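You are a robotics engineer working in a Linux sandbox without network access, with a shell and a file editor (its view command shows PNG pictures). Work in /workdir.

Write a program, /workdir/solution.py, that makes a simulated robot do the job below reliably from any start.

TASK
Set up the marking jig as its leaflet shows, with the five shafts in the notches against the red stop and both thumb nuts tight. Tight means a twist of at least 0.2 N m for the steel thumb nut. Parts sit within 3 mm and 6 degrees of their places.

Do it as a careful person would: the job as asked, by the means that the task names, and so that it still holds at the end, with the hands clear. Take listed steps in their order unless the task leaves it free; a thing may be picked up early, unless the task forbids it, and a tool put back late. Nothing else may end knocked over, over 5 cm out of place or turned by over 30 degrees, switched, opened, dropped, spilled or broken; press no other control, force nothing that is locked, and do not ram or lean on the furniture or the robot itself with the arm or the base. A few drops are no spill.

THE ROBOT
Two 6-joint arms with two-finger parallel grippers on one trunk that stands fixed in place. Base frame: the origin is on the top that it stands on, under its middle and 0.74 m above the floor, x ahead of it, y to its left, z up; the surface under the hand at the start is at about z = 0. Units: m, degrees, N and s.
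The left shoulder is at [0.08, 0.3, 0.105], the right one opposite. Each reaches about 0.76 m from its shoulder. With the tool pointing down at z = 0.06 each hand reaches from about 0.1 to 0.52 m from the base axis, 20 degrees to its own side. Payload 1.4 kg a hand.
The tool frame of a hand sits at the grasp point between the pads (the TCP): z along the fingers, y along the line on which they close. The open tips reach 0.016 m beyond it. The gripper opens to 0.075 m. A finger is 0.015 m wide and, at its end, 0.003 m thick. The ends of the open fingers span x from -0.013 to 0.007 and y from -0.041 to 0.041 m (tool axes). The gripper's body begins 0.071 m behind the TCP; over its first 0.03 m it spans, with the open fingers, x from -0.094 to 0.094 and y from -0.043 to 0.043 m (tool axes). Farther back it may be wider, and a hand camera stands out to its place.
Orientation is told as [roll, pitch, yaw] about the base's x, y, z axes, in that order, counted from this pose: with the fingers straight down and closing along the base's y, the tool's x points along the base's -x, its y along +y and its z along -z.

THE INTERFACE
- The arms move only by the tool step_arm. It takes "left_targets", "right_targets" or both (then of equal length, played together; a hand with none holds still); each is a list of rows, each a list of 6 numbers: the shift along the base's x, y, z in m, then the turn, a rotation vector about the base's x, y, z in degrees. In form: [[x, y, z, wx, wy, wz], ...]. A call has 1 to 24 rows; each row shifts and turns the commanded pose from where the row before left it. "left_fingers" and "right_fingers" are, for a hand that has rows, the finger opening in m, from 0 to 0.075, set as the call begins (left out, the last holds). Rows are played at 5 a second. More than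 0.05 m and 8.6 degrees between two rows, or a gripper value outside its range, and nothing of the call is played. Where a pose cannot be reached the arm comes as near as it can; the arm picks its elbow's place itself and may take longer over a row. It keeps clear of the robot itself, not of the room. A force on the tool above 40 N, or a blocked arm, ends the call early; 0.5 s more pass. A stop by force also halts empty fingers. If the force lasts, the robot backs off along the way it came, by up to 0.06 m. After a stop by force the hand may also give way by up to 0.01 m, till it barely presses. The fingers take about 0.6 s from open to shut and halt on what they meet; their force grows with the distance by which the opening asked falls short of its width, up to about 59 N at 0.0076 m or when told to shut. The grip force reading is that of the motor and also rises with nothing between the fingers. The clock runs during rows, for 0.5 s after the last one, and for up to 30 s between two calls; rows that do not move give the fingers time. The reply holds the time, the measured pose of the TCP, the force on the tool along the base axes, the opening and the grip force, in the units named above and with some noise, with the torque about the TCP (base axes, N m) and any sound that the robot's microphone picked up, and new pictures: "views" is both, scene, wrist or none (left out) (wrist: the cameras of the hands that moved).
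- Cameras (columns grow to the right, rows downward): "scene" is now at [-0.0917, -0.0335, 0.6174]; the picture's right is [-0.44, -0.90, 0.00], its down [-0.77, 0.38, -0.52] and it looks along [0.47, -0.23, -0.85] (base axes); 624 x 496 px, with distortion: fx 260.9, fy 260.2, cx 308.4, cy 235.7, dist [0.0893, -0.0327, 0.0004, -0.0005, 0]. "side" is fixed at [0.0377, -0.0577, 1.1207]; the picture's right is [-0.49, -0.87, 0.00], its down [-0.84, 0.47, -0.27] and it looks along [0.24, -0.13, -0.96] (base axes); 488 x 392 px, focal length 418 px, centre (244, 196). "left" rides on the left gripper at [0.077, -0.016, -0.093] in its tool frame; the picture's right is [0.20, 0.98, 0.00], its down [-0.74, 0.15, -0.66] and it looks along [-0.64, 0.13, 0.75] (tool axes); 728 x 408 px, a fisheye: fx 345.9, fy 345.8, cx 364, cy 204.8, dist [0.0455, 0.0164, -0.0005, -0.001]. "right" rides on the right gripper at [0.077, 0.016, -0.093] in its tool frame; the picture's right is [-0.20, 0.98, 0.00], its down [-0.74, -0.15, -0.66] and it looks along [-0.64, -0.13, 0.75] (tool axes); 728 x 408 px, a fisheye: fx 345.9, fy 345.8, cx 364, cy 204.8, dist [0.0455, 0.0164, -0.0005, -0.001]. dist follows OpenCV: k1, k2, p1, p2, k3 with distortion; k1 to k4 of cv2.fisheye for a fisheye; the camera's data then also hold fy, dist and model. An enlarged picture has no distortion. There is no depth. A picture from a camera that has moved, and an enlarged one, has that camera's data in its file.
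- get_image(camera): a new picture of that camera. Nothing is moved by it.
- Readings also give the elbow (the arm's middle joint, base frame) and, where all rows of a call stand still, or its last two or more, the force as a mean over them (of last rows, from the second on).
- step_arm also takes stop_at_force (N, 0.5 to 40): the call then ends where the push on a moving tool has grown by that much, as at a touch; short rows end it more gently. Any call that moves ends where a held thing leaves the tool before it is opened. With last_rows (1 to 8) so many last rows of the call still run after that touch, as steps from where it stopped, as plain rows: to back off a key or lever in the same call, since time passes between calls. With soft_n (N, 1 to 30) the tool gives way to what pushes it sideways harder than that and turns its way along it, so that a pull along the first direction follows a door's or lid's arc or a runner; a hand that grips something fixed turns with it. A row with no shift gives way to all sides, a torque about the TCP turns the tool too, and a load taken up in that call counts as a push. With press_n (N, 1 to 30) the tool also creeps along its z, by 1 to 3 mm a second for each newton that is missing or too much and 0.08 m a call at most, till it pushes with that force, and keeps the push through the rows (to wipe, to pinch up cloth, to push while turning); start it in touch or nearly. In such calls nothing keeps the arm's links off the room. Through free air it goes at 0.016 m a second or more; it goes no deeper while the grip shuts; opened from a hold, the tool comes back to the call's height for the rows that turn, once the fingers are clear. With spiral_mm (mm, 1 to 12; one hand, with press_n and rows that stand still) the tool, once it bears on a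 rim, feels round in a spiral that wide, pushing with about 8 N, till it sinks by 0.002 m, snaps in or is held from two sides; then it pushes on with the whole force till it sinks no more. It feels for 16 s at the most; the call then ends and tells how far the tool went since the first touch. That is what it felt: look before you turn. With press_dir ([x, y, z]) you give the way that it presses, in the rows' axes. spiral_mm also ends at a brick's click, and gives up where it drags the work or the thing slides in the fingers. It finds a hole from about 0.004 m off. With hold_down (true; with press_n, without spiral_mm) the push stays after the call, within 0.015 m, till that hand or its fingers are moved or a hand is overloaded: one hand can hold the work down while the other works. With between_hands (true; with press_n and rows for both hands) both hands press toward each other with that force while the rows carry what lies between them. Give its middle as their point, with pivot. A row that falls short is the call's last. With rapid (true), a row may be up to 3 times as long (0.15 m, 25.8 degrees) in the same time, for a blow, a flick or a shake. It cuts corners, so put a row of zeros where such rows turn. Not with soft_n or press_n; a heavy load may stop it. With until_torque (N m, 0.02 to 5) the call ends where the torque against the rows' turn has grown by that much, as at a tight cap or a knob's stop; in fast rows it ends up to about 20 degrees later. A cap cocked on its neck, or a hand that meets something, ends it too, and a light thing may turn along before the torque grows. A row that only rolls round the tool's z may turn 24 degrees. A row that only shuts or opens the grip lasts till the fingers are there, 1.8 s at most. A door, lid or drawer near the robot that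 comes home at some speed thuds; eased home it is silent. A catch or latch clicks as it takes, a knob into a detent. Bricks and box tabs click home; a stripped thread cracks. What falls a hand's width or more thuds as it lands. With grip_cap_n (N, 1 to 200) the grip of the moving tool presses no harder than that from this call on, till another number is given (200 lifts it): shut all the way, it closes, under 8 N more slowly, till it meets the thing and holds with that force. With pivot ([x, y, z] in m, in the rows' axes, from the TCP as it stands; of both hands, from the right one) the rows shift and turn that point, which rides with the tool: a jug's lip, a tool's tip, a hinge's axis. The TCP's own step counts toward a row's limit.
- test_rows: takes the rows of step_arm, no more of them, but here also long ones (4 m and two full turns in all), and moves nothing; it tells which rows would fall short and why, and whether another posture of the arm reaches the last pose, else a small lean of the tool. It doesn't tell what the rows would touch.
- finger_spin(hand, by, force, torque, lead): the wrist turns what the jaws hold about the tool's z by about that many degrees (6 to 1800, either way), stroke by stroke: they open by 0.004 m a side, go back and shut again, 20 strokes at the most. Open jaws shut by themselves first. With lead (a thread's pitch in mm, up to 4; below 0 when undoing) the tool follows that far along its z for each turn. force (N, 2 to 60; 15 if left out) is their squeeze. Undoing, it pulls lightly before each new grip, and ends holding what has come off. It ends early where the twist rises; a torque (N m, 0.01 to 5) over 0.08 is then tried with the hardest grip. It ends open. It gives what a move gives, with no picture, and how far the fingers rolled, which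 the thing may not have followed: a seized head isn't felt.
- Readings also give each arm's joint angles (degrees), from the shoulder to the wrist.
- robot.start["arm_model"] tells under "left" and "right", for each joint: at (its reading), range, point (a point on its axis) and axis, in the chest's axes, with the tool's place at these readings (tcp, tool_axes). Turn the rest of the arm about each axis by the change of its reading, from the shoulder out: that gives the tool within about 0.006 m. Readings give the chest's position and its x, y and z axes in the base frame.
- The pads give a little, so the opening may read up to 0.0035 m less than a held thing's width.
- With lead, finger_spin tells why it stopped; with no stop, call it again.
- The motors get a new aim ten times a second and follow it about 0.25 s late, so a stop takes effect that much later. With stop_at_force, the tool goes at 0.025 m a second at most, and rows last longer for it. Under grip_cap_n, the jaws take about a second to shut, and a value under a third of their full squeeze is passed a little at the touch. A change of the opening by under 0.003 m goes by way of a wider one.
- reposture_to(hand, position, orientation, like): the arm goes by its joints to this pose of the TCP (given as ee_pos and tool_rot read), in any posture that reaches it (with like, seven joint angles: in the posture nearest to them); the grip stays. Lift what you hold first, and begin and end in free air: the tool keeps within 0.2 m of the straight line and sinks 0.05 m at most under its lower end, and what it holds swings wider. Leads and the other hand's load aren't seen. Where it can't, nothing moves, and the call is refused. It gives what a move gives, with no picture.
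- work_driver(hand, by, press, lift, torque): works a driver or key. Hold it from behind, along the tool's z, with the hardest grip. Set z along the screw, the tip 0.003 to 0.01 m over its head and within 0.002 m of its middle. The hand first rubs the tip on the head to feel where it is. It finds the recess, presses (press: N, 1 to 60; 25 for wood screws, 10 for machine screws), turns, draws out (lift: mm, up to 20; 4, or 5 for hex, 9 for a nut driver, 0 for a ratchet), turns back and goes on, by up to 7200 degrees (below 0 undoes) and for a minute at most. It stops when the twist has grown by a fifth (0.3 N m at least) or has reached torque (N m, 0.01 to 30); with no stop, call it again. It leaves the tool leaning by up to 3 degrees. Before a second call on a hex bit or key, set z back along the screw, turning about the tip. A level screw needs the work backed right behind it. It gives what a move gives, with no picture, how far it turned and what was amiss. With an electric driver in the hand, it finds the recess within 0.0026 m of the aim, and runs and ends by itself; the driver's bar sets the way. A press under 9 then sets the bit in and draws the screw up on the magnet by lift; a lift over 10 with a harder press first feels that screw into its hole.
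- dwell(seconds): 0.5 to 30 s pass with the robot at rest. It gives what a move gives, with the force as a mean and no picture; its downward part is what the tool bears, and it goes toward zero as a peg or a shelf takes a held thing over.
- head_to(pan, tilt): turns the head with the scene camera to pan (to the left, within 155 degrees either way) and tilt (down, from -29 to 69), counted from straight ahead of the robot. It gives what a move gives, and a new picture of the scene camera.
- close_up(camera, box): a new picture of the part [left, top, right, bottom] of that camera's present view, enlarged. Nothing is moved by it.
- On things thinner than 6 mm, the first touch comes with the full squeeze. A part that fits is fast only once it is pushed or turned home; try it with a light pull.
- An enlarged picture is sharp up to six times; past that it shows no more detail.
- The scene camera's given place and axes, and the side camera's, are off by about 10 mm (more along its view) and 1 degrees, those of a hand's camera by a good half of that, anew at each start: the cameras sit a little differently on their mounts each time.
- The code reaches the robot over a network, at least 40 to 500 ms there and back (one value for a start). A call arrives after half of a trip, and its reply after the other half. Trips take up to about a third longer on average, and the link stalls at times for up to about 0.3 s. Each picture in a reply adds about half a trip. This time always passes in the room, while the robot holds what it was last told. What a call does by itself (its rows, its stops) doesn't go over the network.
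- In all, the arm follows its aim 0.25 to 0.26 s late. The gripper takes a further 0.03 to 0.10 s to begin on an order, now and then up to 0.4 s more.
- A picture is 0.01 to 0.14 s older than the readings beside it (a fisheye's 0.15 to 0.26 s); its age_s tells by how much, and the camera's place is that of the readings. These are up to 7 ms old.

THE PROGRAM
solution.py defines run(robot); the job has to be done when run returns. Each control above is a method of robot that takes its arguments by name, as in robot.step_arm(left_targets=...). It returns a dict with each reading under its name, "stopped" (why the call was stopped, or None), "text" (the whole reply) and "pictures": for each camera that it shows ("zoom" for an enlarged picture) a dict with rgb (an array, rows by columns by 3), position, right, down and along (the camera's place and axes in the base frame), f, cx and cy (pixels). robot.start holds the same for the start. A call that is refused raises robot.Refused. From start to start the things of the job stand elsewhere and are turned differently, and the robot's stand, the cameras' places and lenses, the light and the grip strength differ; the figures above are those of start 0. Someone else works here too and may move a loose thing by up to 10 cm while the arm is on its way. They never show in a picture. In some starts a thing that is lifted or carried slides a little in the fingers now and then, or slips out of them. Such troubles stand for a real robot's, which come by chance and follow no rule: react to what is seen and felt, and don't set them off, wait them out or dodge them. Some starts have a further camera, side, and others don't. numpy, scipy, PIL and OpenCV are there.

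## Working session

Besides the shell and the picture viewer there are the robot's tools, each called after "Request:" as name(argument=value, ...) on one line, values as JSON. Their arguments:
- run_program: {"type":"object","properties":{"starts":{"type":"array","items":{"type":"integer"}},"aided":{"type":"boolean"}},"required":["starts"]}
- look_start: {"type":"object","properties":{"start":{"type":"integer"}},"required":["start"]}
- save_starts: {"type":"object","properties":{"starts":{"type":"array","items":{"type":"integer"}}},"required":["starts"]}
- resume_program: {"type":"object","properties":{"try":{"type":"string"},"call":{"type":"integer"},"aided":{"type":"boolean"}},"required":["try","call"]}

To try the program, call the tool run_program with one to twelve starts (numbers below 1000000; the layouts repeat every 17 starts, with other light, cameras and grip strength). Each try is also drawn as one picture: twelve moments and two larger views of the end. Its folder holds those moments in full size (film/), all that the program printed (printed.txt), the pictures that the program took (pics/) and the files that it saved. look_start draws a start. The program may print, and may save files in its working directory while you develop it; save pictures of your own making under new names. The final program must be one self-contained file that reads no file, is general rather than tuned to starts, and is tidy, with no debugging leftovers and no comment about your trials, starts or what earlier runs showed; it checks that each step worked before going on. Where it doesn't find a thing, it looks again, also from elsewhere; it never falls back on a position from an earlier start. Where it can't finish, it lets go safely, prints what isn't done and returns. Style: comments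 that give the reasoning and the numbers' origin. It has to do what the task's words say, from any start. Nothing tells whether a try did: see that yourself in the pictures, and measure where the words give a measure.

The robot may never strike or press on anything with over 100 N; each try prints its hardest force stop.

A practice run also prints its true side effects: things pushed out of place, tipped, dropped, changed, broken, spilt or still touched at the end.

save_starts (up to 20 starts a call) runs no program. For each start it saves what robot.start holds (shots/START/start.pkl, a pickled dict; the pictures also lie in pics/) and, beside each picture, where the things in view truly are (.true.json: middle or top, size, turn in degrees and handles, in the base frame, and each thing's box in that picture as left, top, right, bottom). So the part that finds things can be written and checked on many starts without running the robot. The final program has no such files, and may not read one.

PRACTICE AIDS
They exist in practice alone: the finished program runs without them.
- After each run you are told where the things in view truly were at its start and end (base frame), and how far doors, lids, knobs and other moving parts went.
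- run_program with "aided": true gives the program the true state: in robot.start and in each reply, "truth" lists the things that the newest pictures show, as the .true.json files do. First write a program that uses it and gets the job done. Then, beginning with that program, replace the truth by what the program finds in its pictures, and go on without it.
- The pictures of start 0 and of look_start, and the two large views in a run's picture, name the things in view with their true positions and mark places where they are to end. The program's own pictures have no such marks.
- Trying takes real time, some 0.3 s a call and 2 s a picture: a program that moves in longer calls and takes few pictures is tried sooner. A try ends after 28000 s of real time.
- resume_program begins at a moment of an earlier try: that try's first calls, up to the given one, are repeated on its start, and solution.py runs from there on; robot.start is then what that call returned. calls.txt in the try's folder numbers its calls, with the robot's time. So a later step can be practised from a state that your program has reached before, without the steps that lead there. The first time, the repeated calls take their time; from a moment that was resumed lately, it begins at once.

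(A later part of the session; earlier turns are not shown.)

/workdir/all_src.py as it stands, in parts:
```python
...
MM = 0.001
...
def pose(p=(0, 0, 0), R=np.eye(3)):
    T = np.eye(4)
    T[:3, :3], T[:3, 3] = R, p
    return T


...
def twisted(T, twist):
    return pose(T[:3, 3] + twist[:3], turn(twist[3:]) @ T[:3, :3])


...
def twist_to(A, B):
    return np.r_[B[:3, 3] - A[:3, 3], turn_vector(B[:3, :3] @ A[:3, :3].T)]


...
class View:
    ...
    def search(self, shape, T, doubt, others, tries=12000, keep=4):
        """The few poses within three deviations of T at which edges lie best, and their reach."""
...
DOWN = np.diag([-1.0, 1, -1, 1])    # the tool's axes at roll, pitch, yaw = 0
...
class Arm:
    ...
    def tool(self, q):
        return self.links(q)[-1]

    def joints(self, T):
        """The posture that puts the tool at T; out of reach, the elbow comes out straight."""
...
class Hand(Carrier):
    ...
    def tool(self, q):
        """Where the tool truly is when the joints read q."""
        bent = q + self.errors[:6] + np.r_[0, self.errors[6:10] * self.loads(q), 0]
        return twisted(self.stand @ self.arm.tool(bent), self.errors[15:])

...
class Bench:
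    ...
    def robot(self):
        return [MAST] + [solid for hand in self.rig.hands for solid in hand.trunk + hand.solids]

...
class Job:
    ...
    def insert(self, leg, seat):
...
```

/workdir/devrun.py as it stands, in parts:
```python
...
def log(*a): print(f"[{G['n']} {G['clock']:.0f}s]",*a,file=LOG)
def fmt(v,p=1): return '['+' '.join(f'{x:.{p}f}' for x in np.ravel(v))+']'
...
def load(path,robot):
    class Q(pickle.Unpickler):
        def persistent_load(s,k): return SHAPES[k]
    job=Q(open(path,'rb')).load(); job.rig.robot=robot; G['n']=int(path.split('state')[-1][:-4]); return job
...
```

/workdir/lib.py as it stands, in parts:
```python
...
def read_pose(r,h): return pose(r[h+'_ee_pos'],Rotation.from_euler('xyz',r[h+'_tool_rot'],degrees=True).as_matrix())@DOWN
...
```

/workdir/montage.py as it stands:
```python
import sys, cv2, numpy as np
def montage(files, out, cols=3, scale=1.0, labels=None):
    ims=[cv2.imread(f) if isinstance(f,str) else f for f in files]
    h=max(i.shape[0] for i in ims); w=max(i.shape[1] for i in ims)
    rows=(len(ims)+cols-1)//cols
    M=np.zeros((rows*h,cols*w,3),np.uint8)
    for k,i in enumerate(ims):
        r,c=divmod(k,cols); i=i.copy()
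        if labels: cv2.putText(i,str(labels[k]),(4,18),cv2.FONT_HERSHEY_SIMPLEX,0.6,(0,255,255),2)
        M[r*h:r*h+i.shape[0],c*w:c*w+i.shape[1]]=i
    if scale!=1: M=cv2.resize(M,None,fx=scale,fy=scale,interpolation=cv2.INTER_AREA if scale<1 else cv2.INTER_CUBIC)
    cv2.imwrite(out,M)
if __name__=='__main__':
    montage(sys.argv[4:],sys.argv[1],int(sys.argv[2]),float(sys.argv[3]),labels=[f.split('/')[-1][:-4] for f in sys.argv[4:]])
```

```bash
cd /workdir; cat > t21.py <<'E'
from lib import *
import re,sys
A=Arm(-1); prev=None
for l in open('runs/008_start0/log.txt'):
    m=re.search(r'^\[(\d+) .* r(\d+)\[([^\]]*)\] ->\[([^\]]*)\]\[([^\]]*)\]',l)
    if not m: continue
    n=int(m[1]); d,p,r=(np.array(m[k].split(),float) for k in (3,4,5))
    T=pose(p*MM,Rotation.from_euler('xyz',r,degrees=True).as_matrix())@DOWN; q=A.joints(T)
    if n in(23,37,63): C=T
    elif n>23: C=twisted(C,d/U)
    if n>=23 and n not in (36,62): print(n,np.degrees(q),np.degrees(A.joints(C)-q),twist_to(T,C)*U)
E
python t21.py
```

```text
23 [ 51.26  42.23  48.    83.22  -0.19 109.88] [0. 0. 0. 0. 0. 0.] [0. 0. 0. 0. 0. 0.]
25 [ 53.05  46.21  53.05  76.57   2.98 108.38] [-0.01 -0.59  0.67 -1.49  0.4  -0.57] [ 1.4   3.5   2.2   1.37 -0.47 -0.54]
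26 [ 53.09  45.69  53.83  75.46   2.95 108.42] [-0.08 -1.53  1.09 -1.93  0.51 -0.79] [ 2.    3.7   8.2   2.21 -0.92 -0.81]
28 [ 53.25  45.64  52.11  75.46   2.74 107.96] [-0.04 -1.43  2.05 -2.23  0.03 -0.64] [ 1.4   1.2   3.1   1.33 -0.85 -0.66]
29 [ 53.35  45.27  61.28  68.46   2.77 107.78] [-0.02 -0.84  0.95 -1.36  0.04 -0.38] [ 1.4   1.7   3.    1.04 -0.68 -0.39]
30 [ 53.38  45.26  59.79  69.4    2.67 108.15] [-0.05 -0.88  0.85 -1.28  0.19 -0.05] [ 1.4   2.1   3.8   1.17 -0.62 -0.08]
31 [ 53.37  45.21  60.    69.21   2.89 108.13] [-0.04 -0.76  1.21 -1.71  0.48 -0.71] [ 0.6   2.3   1.    1.3  -0.28 -0.69]
32 [ 53.37  45.17  60.81  68.65   2.89 107.74] [-0.05 -0.66  0.44 -1.24 -0.04 -0.43] [ 2.7   2.5   4.1   1.16 -0.85 -0.49]
33 [ 53.38  45.26  60.34  68.94   2.92 107.82] [-0.07 -0.76  0.92 -1.53 -0.07 -0.52] [ 2.4   1.7   2.7   1.07 -0.82 -0.59]
34 [ 53.07  45.31  54.34  74.73   2.77 107.85] [-0.29 -0.9   0.96 -1.31  0.07 -0.  ] [ 3.1   0.3   3.5   1.03 -0.7  -0.28]
37 [ -1.64  -8.44 123.21  61.87   1.59  -1.96] [0. 0. 0. 0. 0. 0.] [0. 0. 0. 0. 0. 0.]
39 [ -0.23  -9.24 128.83  55.68   0.46  -2.96] [ 0.17 -0.15  0.09  0.2  -0.12  0.01] [-1.2   0.2   0.2  -0.12  0.14  0.17]
40 [ -0.93  -9.22 129.06  55.52   0.81  -2.37] [ 0.04  0.49 -0.14  0.32 -0.03  0.1 ] [-1.   -0.   -0.8  -0.03  0.66  0.15]
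41 [ -0.49  -9.21 129.05  55.54   0.38  -2.7 ] [ 0.34  0.69 -0.83  0.87 -0.36 -0.35] [ 0.2   0.4   1.4  -0.33  0.73 -0.03]
42 [ -0.75  -9.18 128.69  55.77   0.46  -2.94] [-0.02  0.79 -0.66  0.71  0.17 -0.12] [-0.1   0.5   0.4   0.19  0.84 -0.13]
44 [ -0.19  -9.12 128.71  56.     0.06  -3.1 ] [ 0.26  0.81 -0.18  0.79 -0.15 -0.06] [-3.1   0.5  -1.4  -0.14  1.42  0.19]
45 [ -0.53  -8.81 128.71  55.87   0.49  -2.86] [-0.09  0.8  -0.21  0.35  0.06  0.36] [-1.1  -0.4  -1.5   0.05  0.94  0.27]
47 [  0.05  -9.17 128.67  56.29  -0.15  -3.34] [ 0.02  0.52 -0.18  0.57 -0.14  0.19] [-1.9  -0.5  -0.6  -0.16  0.91  0.2 ]
48 [ -0.7   -8.88 128.73  55.83   0.3   -2.6 ] [-0.18  1.02 -0.23  0.14  0.26  0.34] [-0.3  -0.1  -2.2   0.25  0.93  0.18]
49 [ -0.34  -8.33 128.24  55.87   0.28  -2.95] [ 0.15  0.55 -0.23  0.11 -0.16 -0.06] [ 0.3   0.1  -0.8  -0.16  0.43  0.08]
50 [ -0.9   -8.73 128.62  55.89   0.29  -2.79] [ 0.16  0.12  0.23  0.08 -0.17 -0.17] [-1.7   0.2  -1.2  -0.15  0.43 -0.02]
52 [ -0.05  -9.63 129.16  56.16  -0.04  -3.24] [ 0.24  0.63 -0.23  0.51 -0.05  0.07] [-1.5   0.6  -0.8  -0.05  0.91  0.3 ]
53 [ -0.68  -8.88 128.73  55.83   0.3   -2.71] [-0.01  1.11 -0.78  0.2   0.26  0.27] [ 2.4   0.5  -0.4   0.25  0.53  0.28]
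54 [  0.02  -8.72 128.49  56.04  -0.24  -3.31] [-0.09  0.98 -0.6   0.52  0.25  0.18] [ 0.2   0.3  -0.5   0.24  0.9   0.11]
55 [ -0.95  -8.68 128.38  55.98   0.42  -2.44] [-0.04  0.42  0.09  0.03  0.45  0.09] [-1.    1.1  -1.6   0.45  0.53  0.08]
57 [ -1.32  -7.42 131.26  52.31   0.95  -2.27] [ 0.33  0.85  0.14 -0.54 -0.09 -0.08] [ 0.4   0.9  -3.4  -0.08  0.46  0.24]
59 [ -1.21  -7.69 131.83  51.93   0.84  -2.28] [ 0.22  1.13 -0.42 -0.15  0.01 -0.07] [ 1.7   0.8  -2.    0.03  0.56  0.15]
60 [ -1.21  -9.81 125.44  60.12   0.89  -2.78] [ 0.24  0.49 -0.75  0.72 -0.06 -0.09] [ 0.5   0.7   1.7  -0.05  0.46  0.14]
63 [ 50.97  47.45  40.28  78.82  -5.22 111.25] [0. 0. 0. 0. 0. 0.] [0. 0. 0. 0. 0. 0.]
65 [ 50.12  58.8   31.2   79.33  -4.01 111.72] [-0.29 -0.76  1.44  3.04  0.33 -0.19] [ -9.2  -13.9   -3.7   -2.62   2.66  -0.43]
66 [ 50.4   57.35  35.34  80.81  -3.82 111.26] [-0.01 -1.27  1.08  3.48  0.13 -0.4 ] [-11.1  -13.1    3.5   -2.41   2.21  -0.39]
67 [ 50.03  56.41  34.66  80.46  -4.43 111.6 ] [-0.22 -0.41  0.28  4.57  0.   -0.1 ] [-11.   -16.3   -1.1   -3.38   2.87  -0.32]
68 [ 50.33  57.39  34.99  80.93  -3.74 111.34] [ 0.17 -0.19 -0.03  4.9   0.1  -0.38] [-14.1  -14.3   -1.2   -3.51   3.07  -0.2 ]
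69 [ 50.19  57.16  33.77  80.46  -4.29 111.44] [-0.21 -0.46  0.35  6.11 -0.16  0.08] [-14.8  -21.4   -1.7   -4.71   3.73  -0.15]
71 [ 50.63  54.79  39.57  81.83  -4.52 111.51] [ 0.03 -1.07  1.13  1.3  -0.06 -0.07] [-5.4  -6.5   3.1  -1.08  0.82 -0.05]
72 [ 50.03  55.93  41.31  78.83  -4.26 111.51] [-0.16 -0.22  1.24 -1.68  0.55 -0.04] [ 1.5   2.   -3.7   0.87 -0.01 -0.16]
73 [ 50.45  56.54  40.53  77.19  -4.32 111.37] [ 0.16 -0.42  2.18 -3.11  0.73  0.05] [ 0.7   6.5  -5.8   1.49 -0.29  0.3 ]
74 [ 50.28  56.57  41.73  75.09  -4.3  111.53] [-0.23 -1.17  2.1  -2.58  0.91  0.03] [ 2.2   3.3   0.9   1.83 -0.36 -0.08]
75 [ 50.51  56.37  42.17  75.22  -3.71 111.21] [ 0.01 -1.29  1.13 -1.7   0.54 -0.16] [ 1.4   4.2   6.6   1.8  -0.76 -0.09]
76 [ 50.55  56.35  42.17  75.21  -3.81 111.19] [-0.03 -1.27  1.14 -1.7   0.64 -0.14] [ 1.4   4.1   6.3   1.83 -0.66 -0.08]
```

View /workdir/runs/008_start0/film.png

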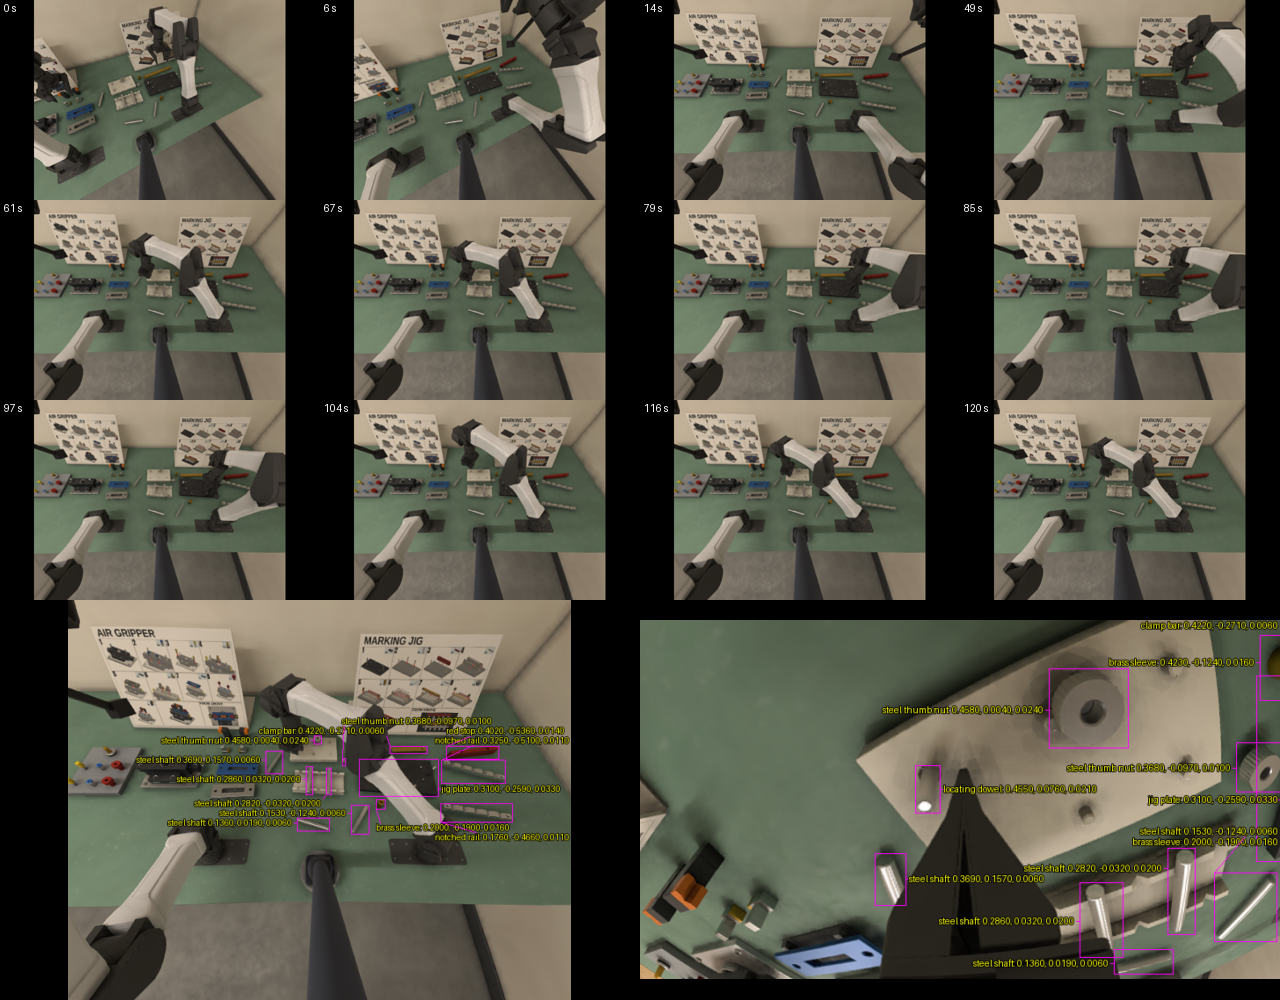

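```bash
cd /workdir; cp solution.py sol_main.py; cat > solution.py <<'E'
import sys; sys.path.insert(0,'/workdir')
from devrun import *
def run(robot):
    A=Arm(-1); r=robot.start; c=A.joints(read_pose(r,'right')); 
    def go(q,tag=''):
        nonlocal c
        q=np.array(q)*DEG; n=int(np.abs(q-c).max()/DEG/3)+1
        Ts=A.tool(np.linspace(c,q,n+1)); c=q
        rows=[(twist_to(a,b)/[1,1,1,DEG,DEG,DEG]).tolist() for a,b in zip(Ts,Ts[1:])]+[STILL]
        t=robot.test_rows(right_targets=rows[:24])['text']
        for i in range(0,len(rows),24): r=robot.step_arm(right_targets=rows[i:i+24])
        a=A.joints(read_pose(r,'right'))
        print(fmt(q/DEG),fmt((q-a)/DEG),r['right_joint angles'],r['right_ft_torque'],r['stopped'],t[:90].replace('\n',' '))
    for j3 in (44,40,37,35,33,31,28,25,35,44): go([50,66-j3/2,j3,81,-4,111])
    for j4 in (84,87,89,81): go([50,44,44,j4,-4,111])
    for j3 in (36,32,28,44): go([50,66-j3/2,j3,70,-4,60])
E
```

```text
(no output)
```

Request:
resume_program(try="008_start0", call=63)

```text
start 0: the program ran to its end; ended at 135 s after 36 calls; force stops 0; side effects: none; picture: runs/009_start0/film.png
truly, at the start (base frame, m): jig plate middle [0.31, -0.259, 0.033], turned 85.0 degrees; locating dowel middle [0.392, 0.063, 0.021], turned -90.0 degrees; brass sleeve middle [0.2, -0.19, 0.016], turned -47.0 degrees; notched rail middle [0.176, -0.466, 0.011], turned -101.0 degrees; locating dowel middle [0.448, 0.063, 0.021], turned -90.0 degrees; brass sleeve middle [0.423, -0.124, 0.016], turned 50.0 degrees; notched rail middle [0.325, -0.51, 0.011], turned -111.0 degrees; red stop middle [0.402, -0.536, 0.014], turned -83.0 degrees; clamp bar middle [0.422, -0.271, 0.006], turned -88.0 degrees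; steel shaft middle [0.369, 0.157, 0.006], turned 67.0 degrees; steel shaft middle [0.286, 0.032, 0.02], turned -94.0 degrees; steel shaft middle [0.136, 0.019, 0.006], turned -18.0 degrees; steel shaft middle [0.282, -0.032, 0.02], turned -94.0 degrees; steel shaft middle [0.153, -0.124, 0.006], turned 58.0 degrees; steel thumb nut middle [0.368, -0.097, 0.01], turned 133.0 degrees; steel thumb nut middle [0.451, -0.009, 0.024], turned 157.0 degrees
truly, at the end (base frame, m): jig plate middle [0.31, -0.259, 0.033], turned 85.0 degrees; locating dowel middle [0.253, -0.299, 0.022], turned 104.0 degrees; brass sleeve middle [0.2, -0.19, 0.016], turned -47.0 degrees; notched rail middle [0.176, -0.466, 0.011], turned -101.0 degrees; locating dowel middle [0.448, 0.063, 0.021], turned -90.0 degrees; brass sleeve middle [0.423, -0.124, 0.016], turned 50.0 degrees; notched rail middle [0.325, -0.51, 0.011], turned -111.0 degrees; red stop middle [0.402, -0.536, 0.014], turned -83.0 degrees; clamp bar middle [0.422, -0.271, 0.006], turned -88.0 degrees; steel shaft middle [0.369, 0.157, 0.006], turned 67.0 degrees; steel shaft middle [0.286, 0.032, 0.02], turned -94.0 degrees; steel shaft middle [0.136, 0.019, 0.006], turned -18.0 degrees; steel shaft middle [0.282, -0.032, 0.02], turned -94.0 degrees; steel shaft middle [0.153, -0.124, 0.006], turned 58.0 degrees; steel thumb nut middle [0.368, -0.097, 0.01], turned 133.0 degrees; steel thumb nut middle [0.451, -0.009, 0.024], turned 157.0 degrees
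, -0.03, -0.05] None every row is in reach
[50.0 47.5 37.0 81.0 -4.0 111.0] [-0.1 0.2 -0.3 0.1 0.2 -0.4] [50.1, 47.3, 0.0, 37.3, 81.0, 94.2, -111.4] [-0.01, -0.05, -0.01] None every row is in reach
[50.0 48.5 35.0 81.0 -4.0 111.0] [-0.1 -0.1 0.1 -0.0 0.1 -0.3] [50.1, 48.5, 0.0, 35.1, 80.9, 94.1, -111.3] [0.05, -0.03, 0.03] None every row is in reach
[50.0 49.5 33.0 81.0 -4.0 111.0] [-0.1 0.1 -0.1 0.7 -0.0 -0.4] [50.1, 49.4, 0.0, 33.0, 80.4, 94.0, -111.4] [0.12, -0.06, -0.02] None every row is in reach
[50.0 50.5 31.0 81.0 -4.0 111.0] [-0.2 -0.2 0.2 1.5 0.2 -0.4] [50.2, 50.9, 0.0, 30.5, 79.7, 94.2, -111.4] [0.11, -0.06, 0.01] None every row is in reach
[50.0 52.0 28.0 81.0 -4.0 111.0] [-0.0 -1.6 2.8 3.3 0.2 -0.4] [50.0, 53.5, 0.0, 25.3, 77.6, 94.2, -111.4] [0.36, -0.33, -0.06] None every row is in reach
[50.0 53.5 25.0 81.0 -4.0 111.0] [-0.1 -3.2 2.4 5.3 0.1 -0.4] [50.1, 56.7, 0.0, 22.5, 75.7, 94.1, -111.3] [0.56, -0.45, 0.03] None every row is in reach
[50.0 48.5 35.0 81.0 -4.0 111.0] [-0.3 -1.7 1.2 0.1 0.3 -0.1] [50.3, 50.2, 0.0, 33.9, 80.9, 94.3, -111.1] [-0.03, 0.02, 0.05] None every row is in reach
[50.0 44.0 44.0 81.0 -4.0 111.0] [-0.2 -1.8 2.2 -1.2 0.1 0.0] [50.2, 45.7, 0.0, 41.9, 82.1, 94.1, -111.0] [0.03, -0.02, 0.03] None every row is in reach
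[50.0 44.0 44.0 84.0 -4.0 111.0] [-0.3 -0.7 0.3 1.1 0.1 -0.0] [50.3, 44.6, 0.0, 43.8, 82.8, 94.1, -111.1] [0.1, -0.08, -0.01] None every row is in reach
[50.0 44.0 44.0 87.0 -4.0 111.0] [-0.2 -0.4 0.3 3.9 0.1 -0.1] [50.2, 44.4, 0.0, 43.6, 83.2, 94.1, -111.1] [0.22, -0.2, -0.02] None every row is in reach
[50.0 44.0 44.0 89.0 -4.0 111.0] [-0.2 0.4 -2.3 5.4 0.2 -0.2] [50.2, 43.6, 0.0, 46.3, 83.5, 94.1, -111.1] [0.25, -0.2, 0.04] None every row is in reach
[50.0 44.0 44.0 81.0 -4.0 111.0] [-0.2 0.2 -0.2 -0.3 0.3 -0.1] [50.2, 43.8, 0.0, 44.3, 81.2, 94.3, -111.1] [-0.03, 0.02, -0.01] None every row is in reach
[50.0 48.0 36.0 70.0 -4.0 60.0] [-0.1 -1.0 2.1 -1.2 -0.1 -0.6] [50.1, 49.0, 0.0, 33.9, 71.3, 93.8, -60.6] [-0.02, -0.01, 0.02] None every row is in reach
[50.0 50.0 32.0 70.0 -4.0 60.0] [-0.1 -0.8 1.5 -0.8 -0.1 -0.2] [50.1, 51.0, 0.0, 30.1, 71.1, 93.9, -60.3] [-0.08, 0.09, 0.03] None every row is in reach
[50.0 52.0 28.0 70.0 -4.0 60.0] [-0.1 -0.0 -0.3 0.1 -0.2 -0.3] [50.1, 52.4, 0.0, 27.5, 70.4, 93.9, -60.3] [-0.02, -0.03, -0.02] None every row is in reach
[50.0 44.0 44.0 70.0 -4.0 60.0] [-0.0 -1.3 1.9 -1.1 -0.5 -0.2] [50.0, 45.4, 0.0, 41.8, 71.3, 93.5, -60.3] [-0.03, 0.04, 0.0] None every row is in reach
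```

View /workdir/runs/008_start0/k0070.jpg

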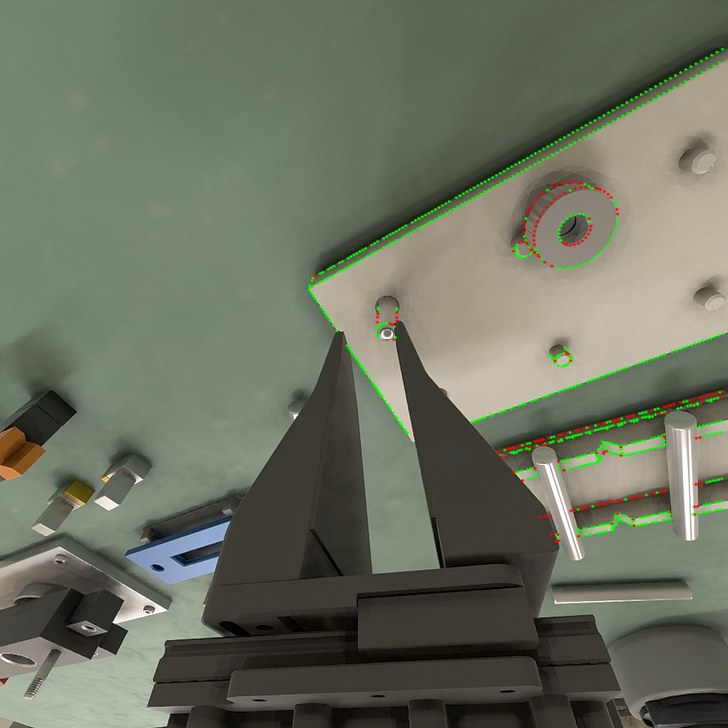

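```bash
cd /workdir; cat > solution.py <<'E'
import sys; sys.path.insert(0,'/workdir')
from devrun import *
def run(robot):
    A=Arm(-1); r=robot.start; c=A.joints(read_pose(r,'right')); 
    def go(q,tag=''):
        nonlocal c
        q=np.array(q)*DEG; n=int(np.abs(q-c).max()/DEG/3.5)+1
        Ts=A.tool(np.linspace(c,q,n+1)); c=q
        rows=[(twist_to(a,b)/[1,1,1,DEG,DEG,DEG]).tolist() for a,b in zip(Ts,Ts[1:])]+[STILL]
        for i in range(0,len(rows),24): r=robot.step_arm(right_targets=rows[i:i+24])
        a=A.joints(read_pose(r,'right'))
        log(fmt(q/DEG,0),fmt((q-a)/DEG),r['right_joint angles'][4],r['right_ft_torque'],r['right_ft_force'],r['stopped'],fmt(np.array(r['right_ee_pos'])*1e3,0))
    for j1,j2,j3,j5,j6 in [(50,44,44,-4,111),(50,25,44,-4,111),(50,25,60,-4,111),(50,25,80,-4,111),(50,45,30,-4,111),(50,45,30,-4,60),(50,45,30,-4,0),(50,44,44,-4,0),(50,25,80,0,0),(30,25,80,0,0),(10,0,100,0,0),(10,0,100,0,111),(10,0,100,0,-111),(10,0,100,20,0),(10,0,100,-20,0)]:
        go([j1,j2,j3,70,j5,j6]); go([j1,j2,j3,88,j5,j6]); go([j1,j2,j3,70,j5,j6])
E
```

```text
(no output)
```

Request:
resume_program(try="008_start0", call=63)

```text
start 0: the program ran to its end; ended at 230 s after 49 calls; force stops 0; side effects: none; picture: runs/010_start0/film.png
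truly, at the start (base frame, m): jig plate middle [0.31, -0.259, 0.033], turned 85.0 degrees; locating dowel middle [0.392, 0.063, 0.021], turned -90.0 degrees; brass sleeve middle [0.2, -0.19, 0.016], turned -47.0 degrees; notched rail middle [0.176, -0.466, 0.011], turned -101.0 degrees; locating dowel middle [0.448, 0.063, 0.021], turned -90.0 degrees; brass sleeve middle [0.423, -0.124, 0.016], turned 50.0 degrees; notched rail middle [0.325, -0.51, 0.011], turned -111.0 degrees; red stop middle [0.402, -0.536, 0.014], turned -83.0 degrees; clamp bar middle [0.422, -0.271, 0.006], turned -88.0 degrees; steel shaft middle [0.369, 0.157, 0.006], turned 67.0 degrees; steel shaft middle [0.286, 0.032, 0.02], turned -94.0 degrees; steel shaft middle [0.136, 0.019, 0.006], turned -18.0 degrees; steel shaft middle [0.282, -0.032, 0.02], turned -94.0 degrees; steel shaft middle [0.153, -0.124, 0.006], turned 58.0 degrees; steel thumb nut middle [0.368, -0.097, 0.01], turned 133.0 degrees; steel thumb nut middle [0.451, -0.009, 0.024], turned 157.0 degrees
truly, at the end (base frame, m): jig plate middle [0.31, -0.259, 0.033], turned 85.0 degrees; locating dowel middle [0.253, -0.299, 0.022], turned 104.0 degrees; brass sleeve middle [0.2, -0.19, 0.016], turned -47.0 degrees; notched rail middle [0.176, -0.466, 0.011], turned -101.0 degrees; locating dowel middle [0.448, 0.063, 0.021], turned -90.0 degrees; brass sleeve middle [0.423, -0.124, 0.016], turned 50.0 degrees; notched rail middle [0.325, -0.51, 0.011], turned -111.0 degrees; red stop middle [0.402, -0.536, 0.014], turned -83.0 degrees; clamp bar middle [0.422, -0.271, 0.006], turned -88.0 degrees; steel shaft middle [0.369, 0.157, 0.006], turned 67.0 degrees; steel shaft middle [0.286, 0.032, 0.02], turned -94.0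 degrees; steel shaft middle [0.136, 0.019, 0.006], turned -18.0 degrees; steel shaft middle [0.282, -0.032, 0.02], turned -94.0 degrees; steel shaft middle [0.153, -0.124, 0.006], turned 58.0 degrees; steel thumb nut middle [0.368, -0.097, 0.01], turned 133.0 degrees; steel thumb nut middle [0.451, -0.009, 0.024], turned 157.0 degrees
```

```bash
cd /workdir; awk 'NR%3!=1' runs/010_start0/log.txt | cut -c8-; python - <<'E'
import pickle
s=pickle.load(open('/workdir/shots/0/start.pkl','rb'))
m=s['arm_model']['right']
print({k:(v if k!='joints' else [(j['at'],j['range']) for j in v]) for k,v in m.items()} if isinstance(m,dict) else m)
E
```

```text
[50 44 44 88 -4 111] [-0.2 -0.5 -0.9 4.7 0.0 -0.3] 83.3 [0.25, -0.23, -0.04] [0.0, -0.4, -1.7] None [418 47 123]
[50 44 44 70 -4 111] [-0.2 -0.9 2.3 -1.9 0.3 0.0] 71.9 [-0.03, -0.03, -0.02] [-1.9, -2.7, -1.3] None [452 87 152]
[50 25 44 88 -4 111] [-0.3 -0.0 -0.8 3.3 0.0 0.1] 84.6 [0.25, -0.14, -0.02] [0.2, 0.1, -0.6] None [392 18 278]
[50 25 44 70 -4 111] [-0.4 -0.4 0.2 -0.5 0.4 0.0] 70.6 [-0.02, 0.03, 0.0] [1.4, 0.7, 0.8] None [424 56 316]
[50 25 60 88 -4 111] [-0.1 -0.2 -0.8 2.8 0.1 -0.3] 85.2 [0.14, -0.08, 0.02] [1.2, 1.7, 0.1] None [373 -8 189]
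[50 25 60 70 -4 111] [-0.2 -0.2 0.4 -1.0 0.3 0.0] 71.0 [-0.02, 0.01, 0.04] [-1.9, -2.3, -1.1] None [410 36 216]
[50 25 80 88 -4 111] [-0.3 -0.3 -0.4 2.3 -0.1 -0.1] 85.7 [0.11, -0.08, -0.02] [1.2, 0.4, -0.8] None [326 -61 100]
[50 25 80 70 -4 111] [-0.1 -0.5 0.1 -0.5 0.2 -0.3] 70.5 [-0.05, 0.0, -0.04] [0.1, 0.4, 0.1] None [369 -13 101]
[50 45 30 88 -4 111] [-0.2 0.0 -1.1 6.8 0.1 -0.4] 81.3 [0.41, -0.37, 0.04] [-2.0, -3.2, -3.3] None [444 78 196]
[50 45 30 70 -4 111] [-0.3 -1.7 3.1 -2.0 0.5 -0.2] 72.1 [-0.05, 0.06, 0.06] [-0.8, -1.5, -0.8] None [470 109 227]
[50 45 30 88 -4 60] [-0.1 0.4 -0.7 7.4 -0.4 -0.3] 80.9 [0.45, -0.41, -0.04] [-4.0, -3.8, -3.8] None [421 55 187]
[50 45 30 70 -4 60] [-0.1 -1.9 2.6 -1.5 0.1 -0.2] 72.0 [-0.08, 0.09, 0.04] [5.6, 6.1, 2.6] None [450 88 201]
[50 45 30 88 -4 0] [-0.1 -0.4 0.2 7.2 -0.5 -0.4] 80.9 [0.4, -0.33, 0.04] [2.9, 2.0, -0.6] None [380 67 174]
[50 45 30 70 -4 0] [-0.1 -0.2 0.4 -0.2 -0.2 -0.2] 70.2 [0.01, -0.02, 0.0] [-1.7, -2.0, -1.9] None [408 99 192]
[50 44 44 88 -4 0] [-0.2 -0.7 0.1 4.7 -0.5 -0.4] 83.3 [0.28, -0.19, -0.02] [1.9, 0.7, 0.1] None [349 31 115]
[50 44 44 70 -4 0] [-0.2 -0.0 -0.8 0.5 -0.1 -0.2] 69.4 [-0.06, 0.05, 0.01] [2.0, 2.2, 0.0] None [386 72 120]
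[50 25 80 88 0 0] [-0.3 -0.7 -0.0 2.4 -0.6 -0.1] 85.6 [0.16, -0.12, 0.0] [1.4, 0.5, 0.2] None [248 -71 108]
[50 25 80 70 0 0] [-0.2 -0.4 0.3 -0.3 -0.2 -0.1] 70.3 [-0.04, -0.01, -0.03] [-1.6, -0.4, 0.3] None [291 -23 94]
[30 25 80 88 0 0] [-0.1 -0.1 -0.8 2.8 -0.5 -0.4] 85.3 [0.09, -0.12, -0.03] [1.0, 1.4, -0.1] None [314 -151 107]
[30 25 80 70 0 0] [0.1 -0.2 -0.6 0.2 -0.3 -0.3] 69.7 [-0.02, 0.03, 0.0] [0.0, -0.1, 0.3] None [371 -120 92]
[10 0 100 88 0 0] [0.0 0.1 -0.7 1.0 -0.5 -0.3] 86.9 [-0.01, 0.0, -0.01] [0.9, 0.6, 0.8] None [253 -265 150]
[10 0 100 70 0 0] [0.0 0.1 -0.8 0.3 -0.3 -0.6] 69.7 [0.0, 0.03, 0.02] [-1.1, -0.2, -0.7] None [324 -253 138]
[10 0 100 88 0 111] [-0.4 -0.3 -0.4 1.0 0.2 -0.1] 86.9 [0.02, -0.04, 0.02] [0.9, -0.7, -0.6] None [320 -294 142]
[10 0 100 70 0 111] [-0.5 -0.3 -0.1 -0.9 0.2 0.1] 71.0 [-0.02, 0.03, -0.02] [-0.9, -0.4, -1.2] None [387 -282 149]
[10 0 100 88 0 -111] [-0.7 0.4 -0.8 1.1 0.2 0.3] 86.9 [-0.03, -0.01, -0.02] [0.9, -0.6, -0.9] None [303 -213 143]
[10 0 100 70 0 -111] [-0.8 0.6 -1.3 0.9 0.4 0.3] 69.1 [0.03, 0.05, -0.06] [1.6, -0.5, 1.7] None [374 -199 149]
[10 0 100 88 20 0] [-0.4 -0.0 -0.3 1.1 -0.4 0.2] 86.8 [0.04, -0.06, 0.01] [0.6, 1.1, -0.4] None [246 -207 162]
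[10 0 100 70 20 0] [-0.2 0.1 -0.8 0.8 -0.2 -0.2] 69.2 [0.04, 0.04, 0.02] [0.0, -0.7, 0.8] None [314 -196 148]
[10 0 100 88 -20 0] [-0.0 -0.2 -0.3 0.9 -0.6 -0.4] 87.1 [0.01, -0.02, -0.03] [1.8, 0.5, 0.6] None [265 -320 161]
[10 0 100 70 -20 0] [0.0 -0.1 -0.3 0.1 -0.4 -0.3] 69.9 [0.0, 0.01, -0.02] [-0.2, 0.1, -0.4] None [334 -309 149]
{'at': [0.33, 26.45, 0.0, 74.02, 80.81, 89.73, 0.47], 'range': [[-148.0, 173.0], [-88.0, 118.0], [0.0, 0.0], [2.0, 175.0], [-88.0, 88.0], [2.0, 178.0], [-118.0, 118.0]], 'point': [[0.06, -0.3, -0.0409], [0.08, -0.2999, 0.0], [0.08, -0.2999, 0.0], [0.1976, -0.2992, 0.2364], [0.4494, -0.2977, 0.2509], [0.4872, -0.2975, 0.176], [0.447, -0.2976, 0.1416]], 'axis': [[0.0, 0.0, 1.0], [-0.0058, 1.0, 0.0], [0.0, 0.0, 0.0], [-0.0058, 1.0, 0.0], [-0.0058, 1.0, 0.0], [-0.9997, -0.0058, 0.0223], [-0.0223, 0.0045, -0.9997]], 'slides': [False, False, False, False, False, False, False], 'tcp': [0.4, -0.2969, 0.0117], 'tool_axes': [[-0.9998, 0.0025, 0.0223], [0.0026, 1.0, 0.0045], [-0.0223, 0.0045, -0.9997]]}
```

```bash
cd /workdir; ls -lt *.py *.pkl | head -40 | awk '{print $5,$8,$9}' | tr '\n' ';'; echo; grep -l "e0.pkl\|ea.pkl\|ex.pkl" *.py; cat t13.py t14.py | head -90
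```

```text
1036 17:41 solution.py;329 17:36 sol_main.py;519 17:35 t21.py;83170 17:29 all_src.py;5320 17:23 devrun.py;558 17:08 t20.py;1573 16:32 t19.py;2091 16:32 t18.py;1004 15:52 t17.py;761 15:51 t16.py;989 15:47 t15.py;348 15:17 t14.py;1460 15:16 t13.py;2399 15:14 t12.py;207776 15:14 ea.pkl;187191 15:14 eb.pkl;23435 15:12 ex.pkl;2432 15:12 t11.py;26372 15:12 e0.pkl;2280 15:12 t10.py;1644 15:10 lib.py;371 15:08 t9.py;386 15:04 t8.py;3141 15:04 fing.pkl;3175 15:03 fing2.py;1531 15:03 fing.py;865 15:02 t7.py;1107 15:02 t6.py;467 14:59 t5.py;235 14:58 show.py;725 14:48 t4.py;2201 14:46 t3.py;203953 14:46 f1.pkl;187856 14:45 f2.pkl;2116 14:42 t2.py;760 14:42 t1.py;1825 14:42 parshapes.py;1250 14:40 ortho1.py;332 14:40 dat.py;2293 14:26 dev.py;
import sys,dat
from lib import *
from montage import montage
ims=[]
for s in map(int,sys.argv[1:]):
    V,t=dat.load(s); B=Belief(); head=Carrier(B,[1]*6); head.read=camera_pose(V[0]['pic'])
    views=[View(v['pic'],head,inverse(head.read)@camera_pose(v['pic'])) for v in V[1:9]]
    xs=np.arange(.64,-.06,-.001); ys=np.arange(.55,-.8,-.001)
    P=np.stack([*np.meshgrid(xs,ys,indexing='ij'),np.full((len(xs),len(ys)),.012)],-1)
    out=np.zeros((*P.shape[:2],3),'f4'); best=np.zeros(P.shape[:2])
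    for v in views:
        px=v.project(P)[0].astype('f4'); d=np.minimum(px,v.size-1-px).min(-1); m=d>best
        out[m]=cv2.remap(cv2.GaussianBlur(v.rgb.astype('f4'),(0,0),.8),px,None,1)[m]; best[m]=d[m]
    L=np.log(out+4); ch=np.stack([L[...,0]-L[...,1],L[...,2]-L[...,1],L[...,1]],-1)
    b=np.median(ch[100:550,350:1100].reshape(-1,3),0)
    def at(n,dz=0):
        x=[x for x in t if x['name']==n][0]; i,j=int((.64-x['centre'][0])*1e3),int((.55-x['centre'][1])*1e3); w=ch[i-22:i+22,j-22:j+22].reshape(-1,3)-b
        d=np.linalg.norm(w[:,:2],axis=1); return np.median(w[d>np.percentile(d,88)],0)
    print(s,b,'plate',at('jig plate'),'stop',at('red stop'),'bar',at('clamp bar'),'rail',at('notched rail'),'shaft',at('steel shaft'))
    d=np.linalg.norm((ch-b)[...,:2],axis=-1)/np.linalg.norm(b[:2])
    ims+=[(255*(out[...,::-1]/255)**.8).astype('u1'),cv2.applyColorMap(np.clip(d*200,0,255).astype('u1'),cv2.COLORMAP_JET)]
montage(ims[:8],'v/a.png',2,0.7)
import sys,dat
from lib import *
from scipy.optimize import least_squares
from montage import montage
ims=[]
for s in (3,9,14,8,5,12):
    V,t=dat.load(s); p=V[0]['pic']; rgb=p['rgb']; C=camera_pose(p)
    big=cv2.resize(rgb,None,fx=3,fy=3,interpolation=cv2.INTER_CUBIC)
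    ims.append(big[0:600,450:1500,::-1].copy())
montage(ims,'v/a.png',2,0.9)
```

```bash
cd /workdir; cat t12.py; cat t11.py | head -40
```

```text
import pickle
from lib import *
from scipy.optimize import minimize
O=[o for f in 'ab' for o in pickle.load(open(f'e{f}.pkl','rb'))]
G={}
for o in O: G.setdefault((o['s'],o['h']),[]).append(o)
def feats(o,prev):
    T=o['read']; arm=Arm(1 if o['h']=='left' else -1); q=arm.joints(T); Jm=arm.jacobian(q); F={}
    d=np.sign(q-prev)
    for j in range(6): F[f'off{j}']=Jm[:,[j]]*DEG
    for j in range(1,5): F[f'sag{j}']=Jm[:,[j]]*(-Jm[2,j]/[0,.4,.25,.1,.1][j])*DEG
    F['gain']=Jm*(q-[0,.3,1.6,1.2,0,0])*DEG
    F['sin2']=np.c_[Jm*np.sin(2*q),Jm*np.cos(2*q)]*DEG
    F['play']=Jm*d*DEG
    F['basexy']=np.eye(6)[:,:2]*MM; F['basez']=np.eye(6)[:,[2]]*MM
    F['baserot']=carry_over(np.eye(3),T[:3,3]-arm.base)[:,3:5]*DEG
    K=np.kron(np.eye(2),T[:3,:3]); F['toolt']=K[:,:3]*MM; F['toolr']=K[:,3:]*DEG
    L=np.array(arm.links(q))[:,:3,3]
    F['len']=np.vstack([(L[2:5]-L[1:4]).T,np.zeros((3,3))])*.001
    return F,q
D=[]
for k,L in G.items():
    prev=np.radians([0,-20,110,60,0,0]); rows=[]
    for o in L:
        F,prev=feats(o,prev)
        if o['sc']>0.7 and len(o['log'])>=2: rows.append((F,o))
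    if len(rows)>3: D.append(rows)
names=list(D[0][0][0]); from scipy.linalg import block_diag,cho_factor,cho_solve
PRE=[]
for rows in D:
    Ks=[]
    for n in names:
        A=np.vstack([F[n]*U[:,None] for F,o in rows]); Ks.append(A@A.T)
    m=len(rows); Ks+=[np.diag(np.tile([1.,1,1,0,0,0],m)),np.diag(np.tile([0,0,0,1.,1,1],m))]
    PRE.append((np.array(Ks),block_diag(*[o['C']*np.outer(U,U) for F,o in rows]),np.concatenate([o['e']*U for F,o in rows])))
names+=['slackt','slackr']
def nll(x):
    v=np.exp(2*x); tot=0; g=0
    for Ks,C,y in PRE:
        K=np.tensordot(v,Ks,1)+C; Ki=np.linalg.inv(K); a=Ki@y
        tot+=.5*y@a+.5*np.linalg.slogdet(K)[1]; g=g+v*np.tensordot(Ks,Ki-np.outer(a,a),2)
    return tot,g
def run():
    r=minimize(nll,np.zeros(len(names)),jac=True,method='L-BFGS-B',bounds=[(-6,4)]*len(names)); return r
r=run()
for it in range(2):
  v=np.exp(2*r.x); res=[]
  for n,(Ks,C,y) in enumerate(PRE):
    Ki=np.linalg.inv(np.tensordot(v,Ks,1)+C); a=Ki@y
    for i in range(0,len(y),6):
        S=np.linalg.inv(Ki[i:i+6,i:i+6]); e=S@a[i:i+6]; res.append(e)
        if e@Ki[i:i+6,i:i+6]@e>30: C[i:i+6,i:i+6]+=np.eye(6)*100
  r=run()
print({n:round(float(np.exp(x)),2) for n,x in zip(names,r.x)}); res=np.array(res)
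print(len(res),np.percentile(abs(res),[50,90,98],axis=0))
import sys,dat,pickle,time
from lib import *
_,XS=pickle.load(open('fing.pkl','rb'))
out=[]; rng=np.random.default_rng(0)
class TH(Carrier):
    def __init__(s,B):
        super().__init__(B,[6*MM]*3+[2*DEG]*3); s.basis=np.eye(6)
for s in map(int,sys.argv[2:]):
    V,t=dat.load(s); t0=time.time()
    for i,v in enumerate(V[9:],9):
        if i+1<len(V) and v['r'][v['cam']+'_grip_width']<0.07 or v['r'][v['cam']+'_grip_width']<0.07: continue
        best=None; view=None
        for trial in range(8):
            B=Belief(); bodies=[]
            for x in t:
                if x['tilt'] in (0,180):
                    b=truth_body(x); B.enrol(b,spread([.3,.3,.2],[.1,.1,.3])); bodies.append(b)
            h=v['cam']; hand=TH(B); sg=1 if h=='right' else -1; r=v['r']
            hand.read=read_pose(r,h)
            if trial: hand.errors=rng.normal(0,1,6)*([6*MM]*3+[2*DEG]*3)
            M=inverse(hand.read)@camera_pose(v['pic']); M[:3,3]=np.array([77.3,15.9*sg,-92.9])*MM; M=shifted(twisted(M,XS[s,h]),np.array([.5,0,.3])*MM)
            if view is None: view=View(v['pic'],hand,M)
            view.carrier=hand; w=r[h+'_grip_width']
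            grip=[Body(k,hand.T@pose(Y*y),hand) for k,y in (('finger-',-w/2),('finger+',w/2),('palm',0))]
            cnt={b:len(view.samples(b.shape,b.T,[o for o in bodies+grip if o is not b],6)[0]) for b in bodies}
            log=[]
            for b in sorted(bodies,key=lambda b:-cnt[b])[:4]:
                if cnt[b]<20: break
                C=B.between(b,hand)+spread(.1,.05)
                seen=view.locate(b.shape,b.T,C,[o for o in bodies+grip if o is not b])
                log.append((b.kind,seen.count,round(seen.support,2),round(seen.surprise,1)))
                if seen.support>0.58 and seen.surprise<5: B.learn(b,hand,twist_to(b.T,seen.T),C,seen.doubt)
                elif len(log)==1: break
            sc=np.average([l[2] for l in log],weights=[l[1]**.5 for l in log]) if log else 0
            m=hand.motion(hand.T[:3,3])
            if best is None or sc>best['sc']: best=dict(s=s,h=h,i=i,read=hand.read,e=twist_to(hand.read,hand.T),C=m@B.P@m.T,log=log,sc=sc,trial=trial)
            if sc>0.72 or not log: break
        out.append(best)
        if len(sys.argv)==3: print(i,h,best['trial'],round(best['sc'],2),best['e']*U,np.degrees(Arm(-sg).joints(best['read'])).round(),*[f'{k}:{a}' for k,n,a,b in best['log']])
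pickle.dump(out,open(f'e{sys.argv[1]}.pkl','wb'))
```

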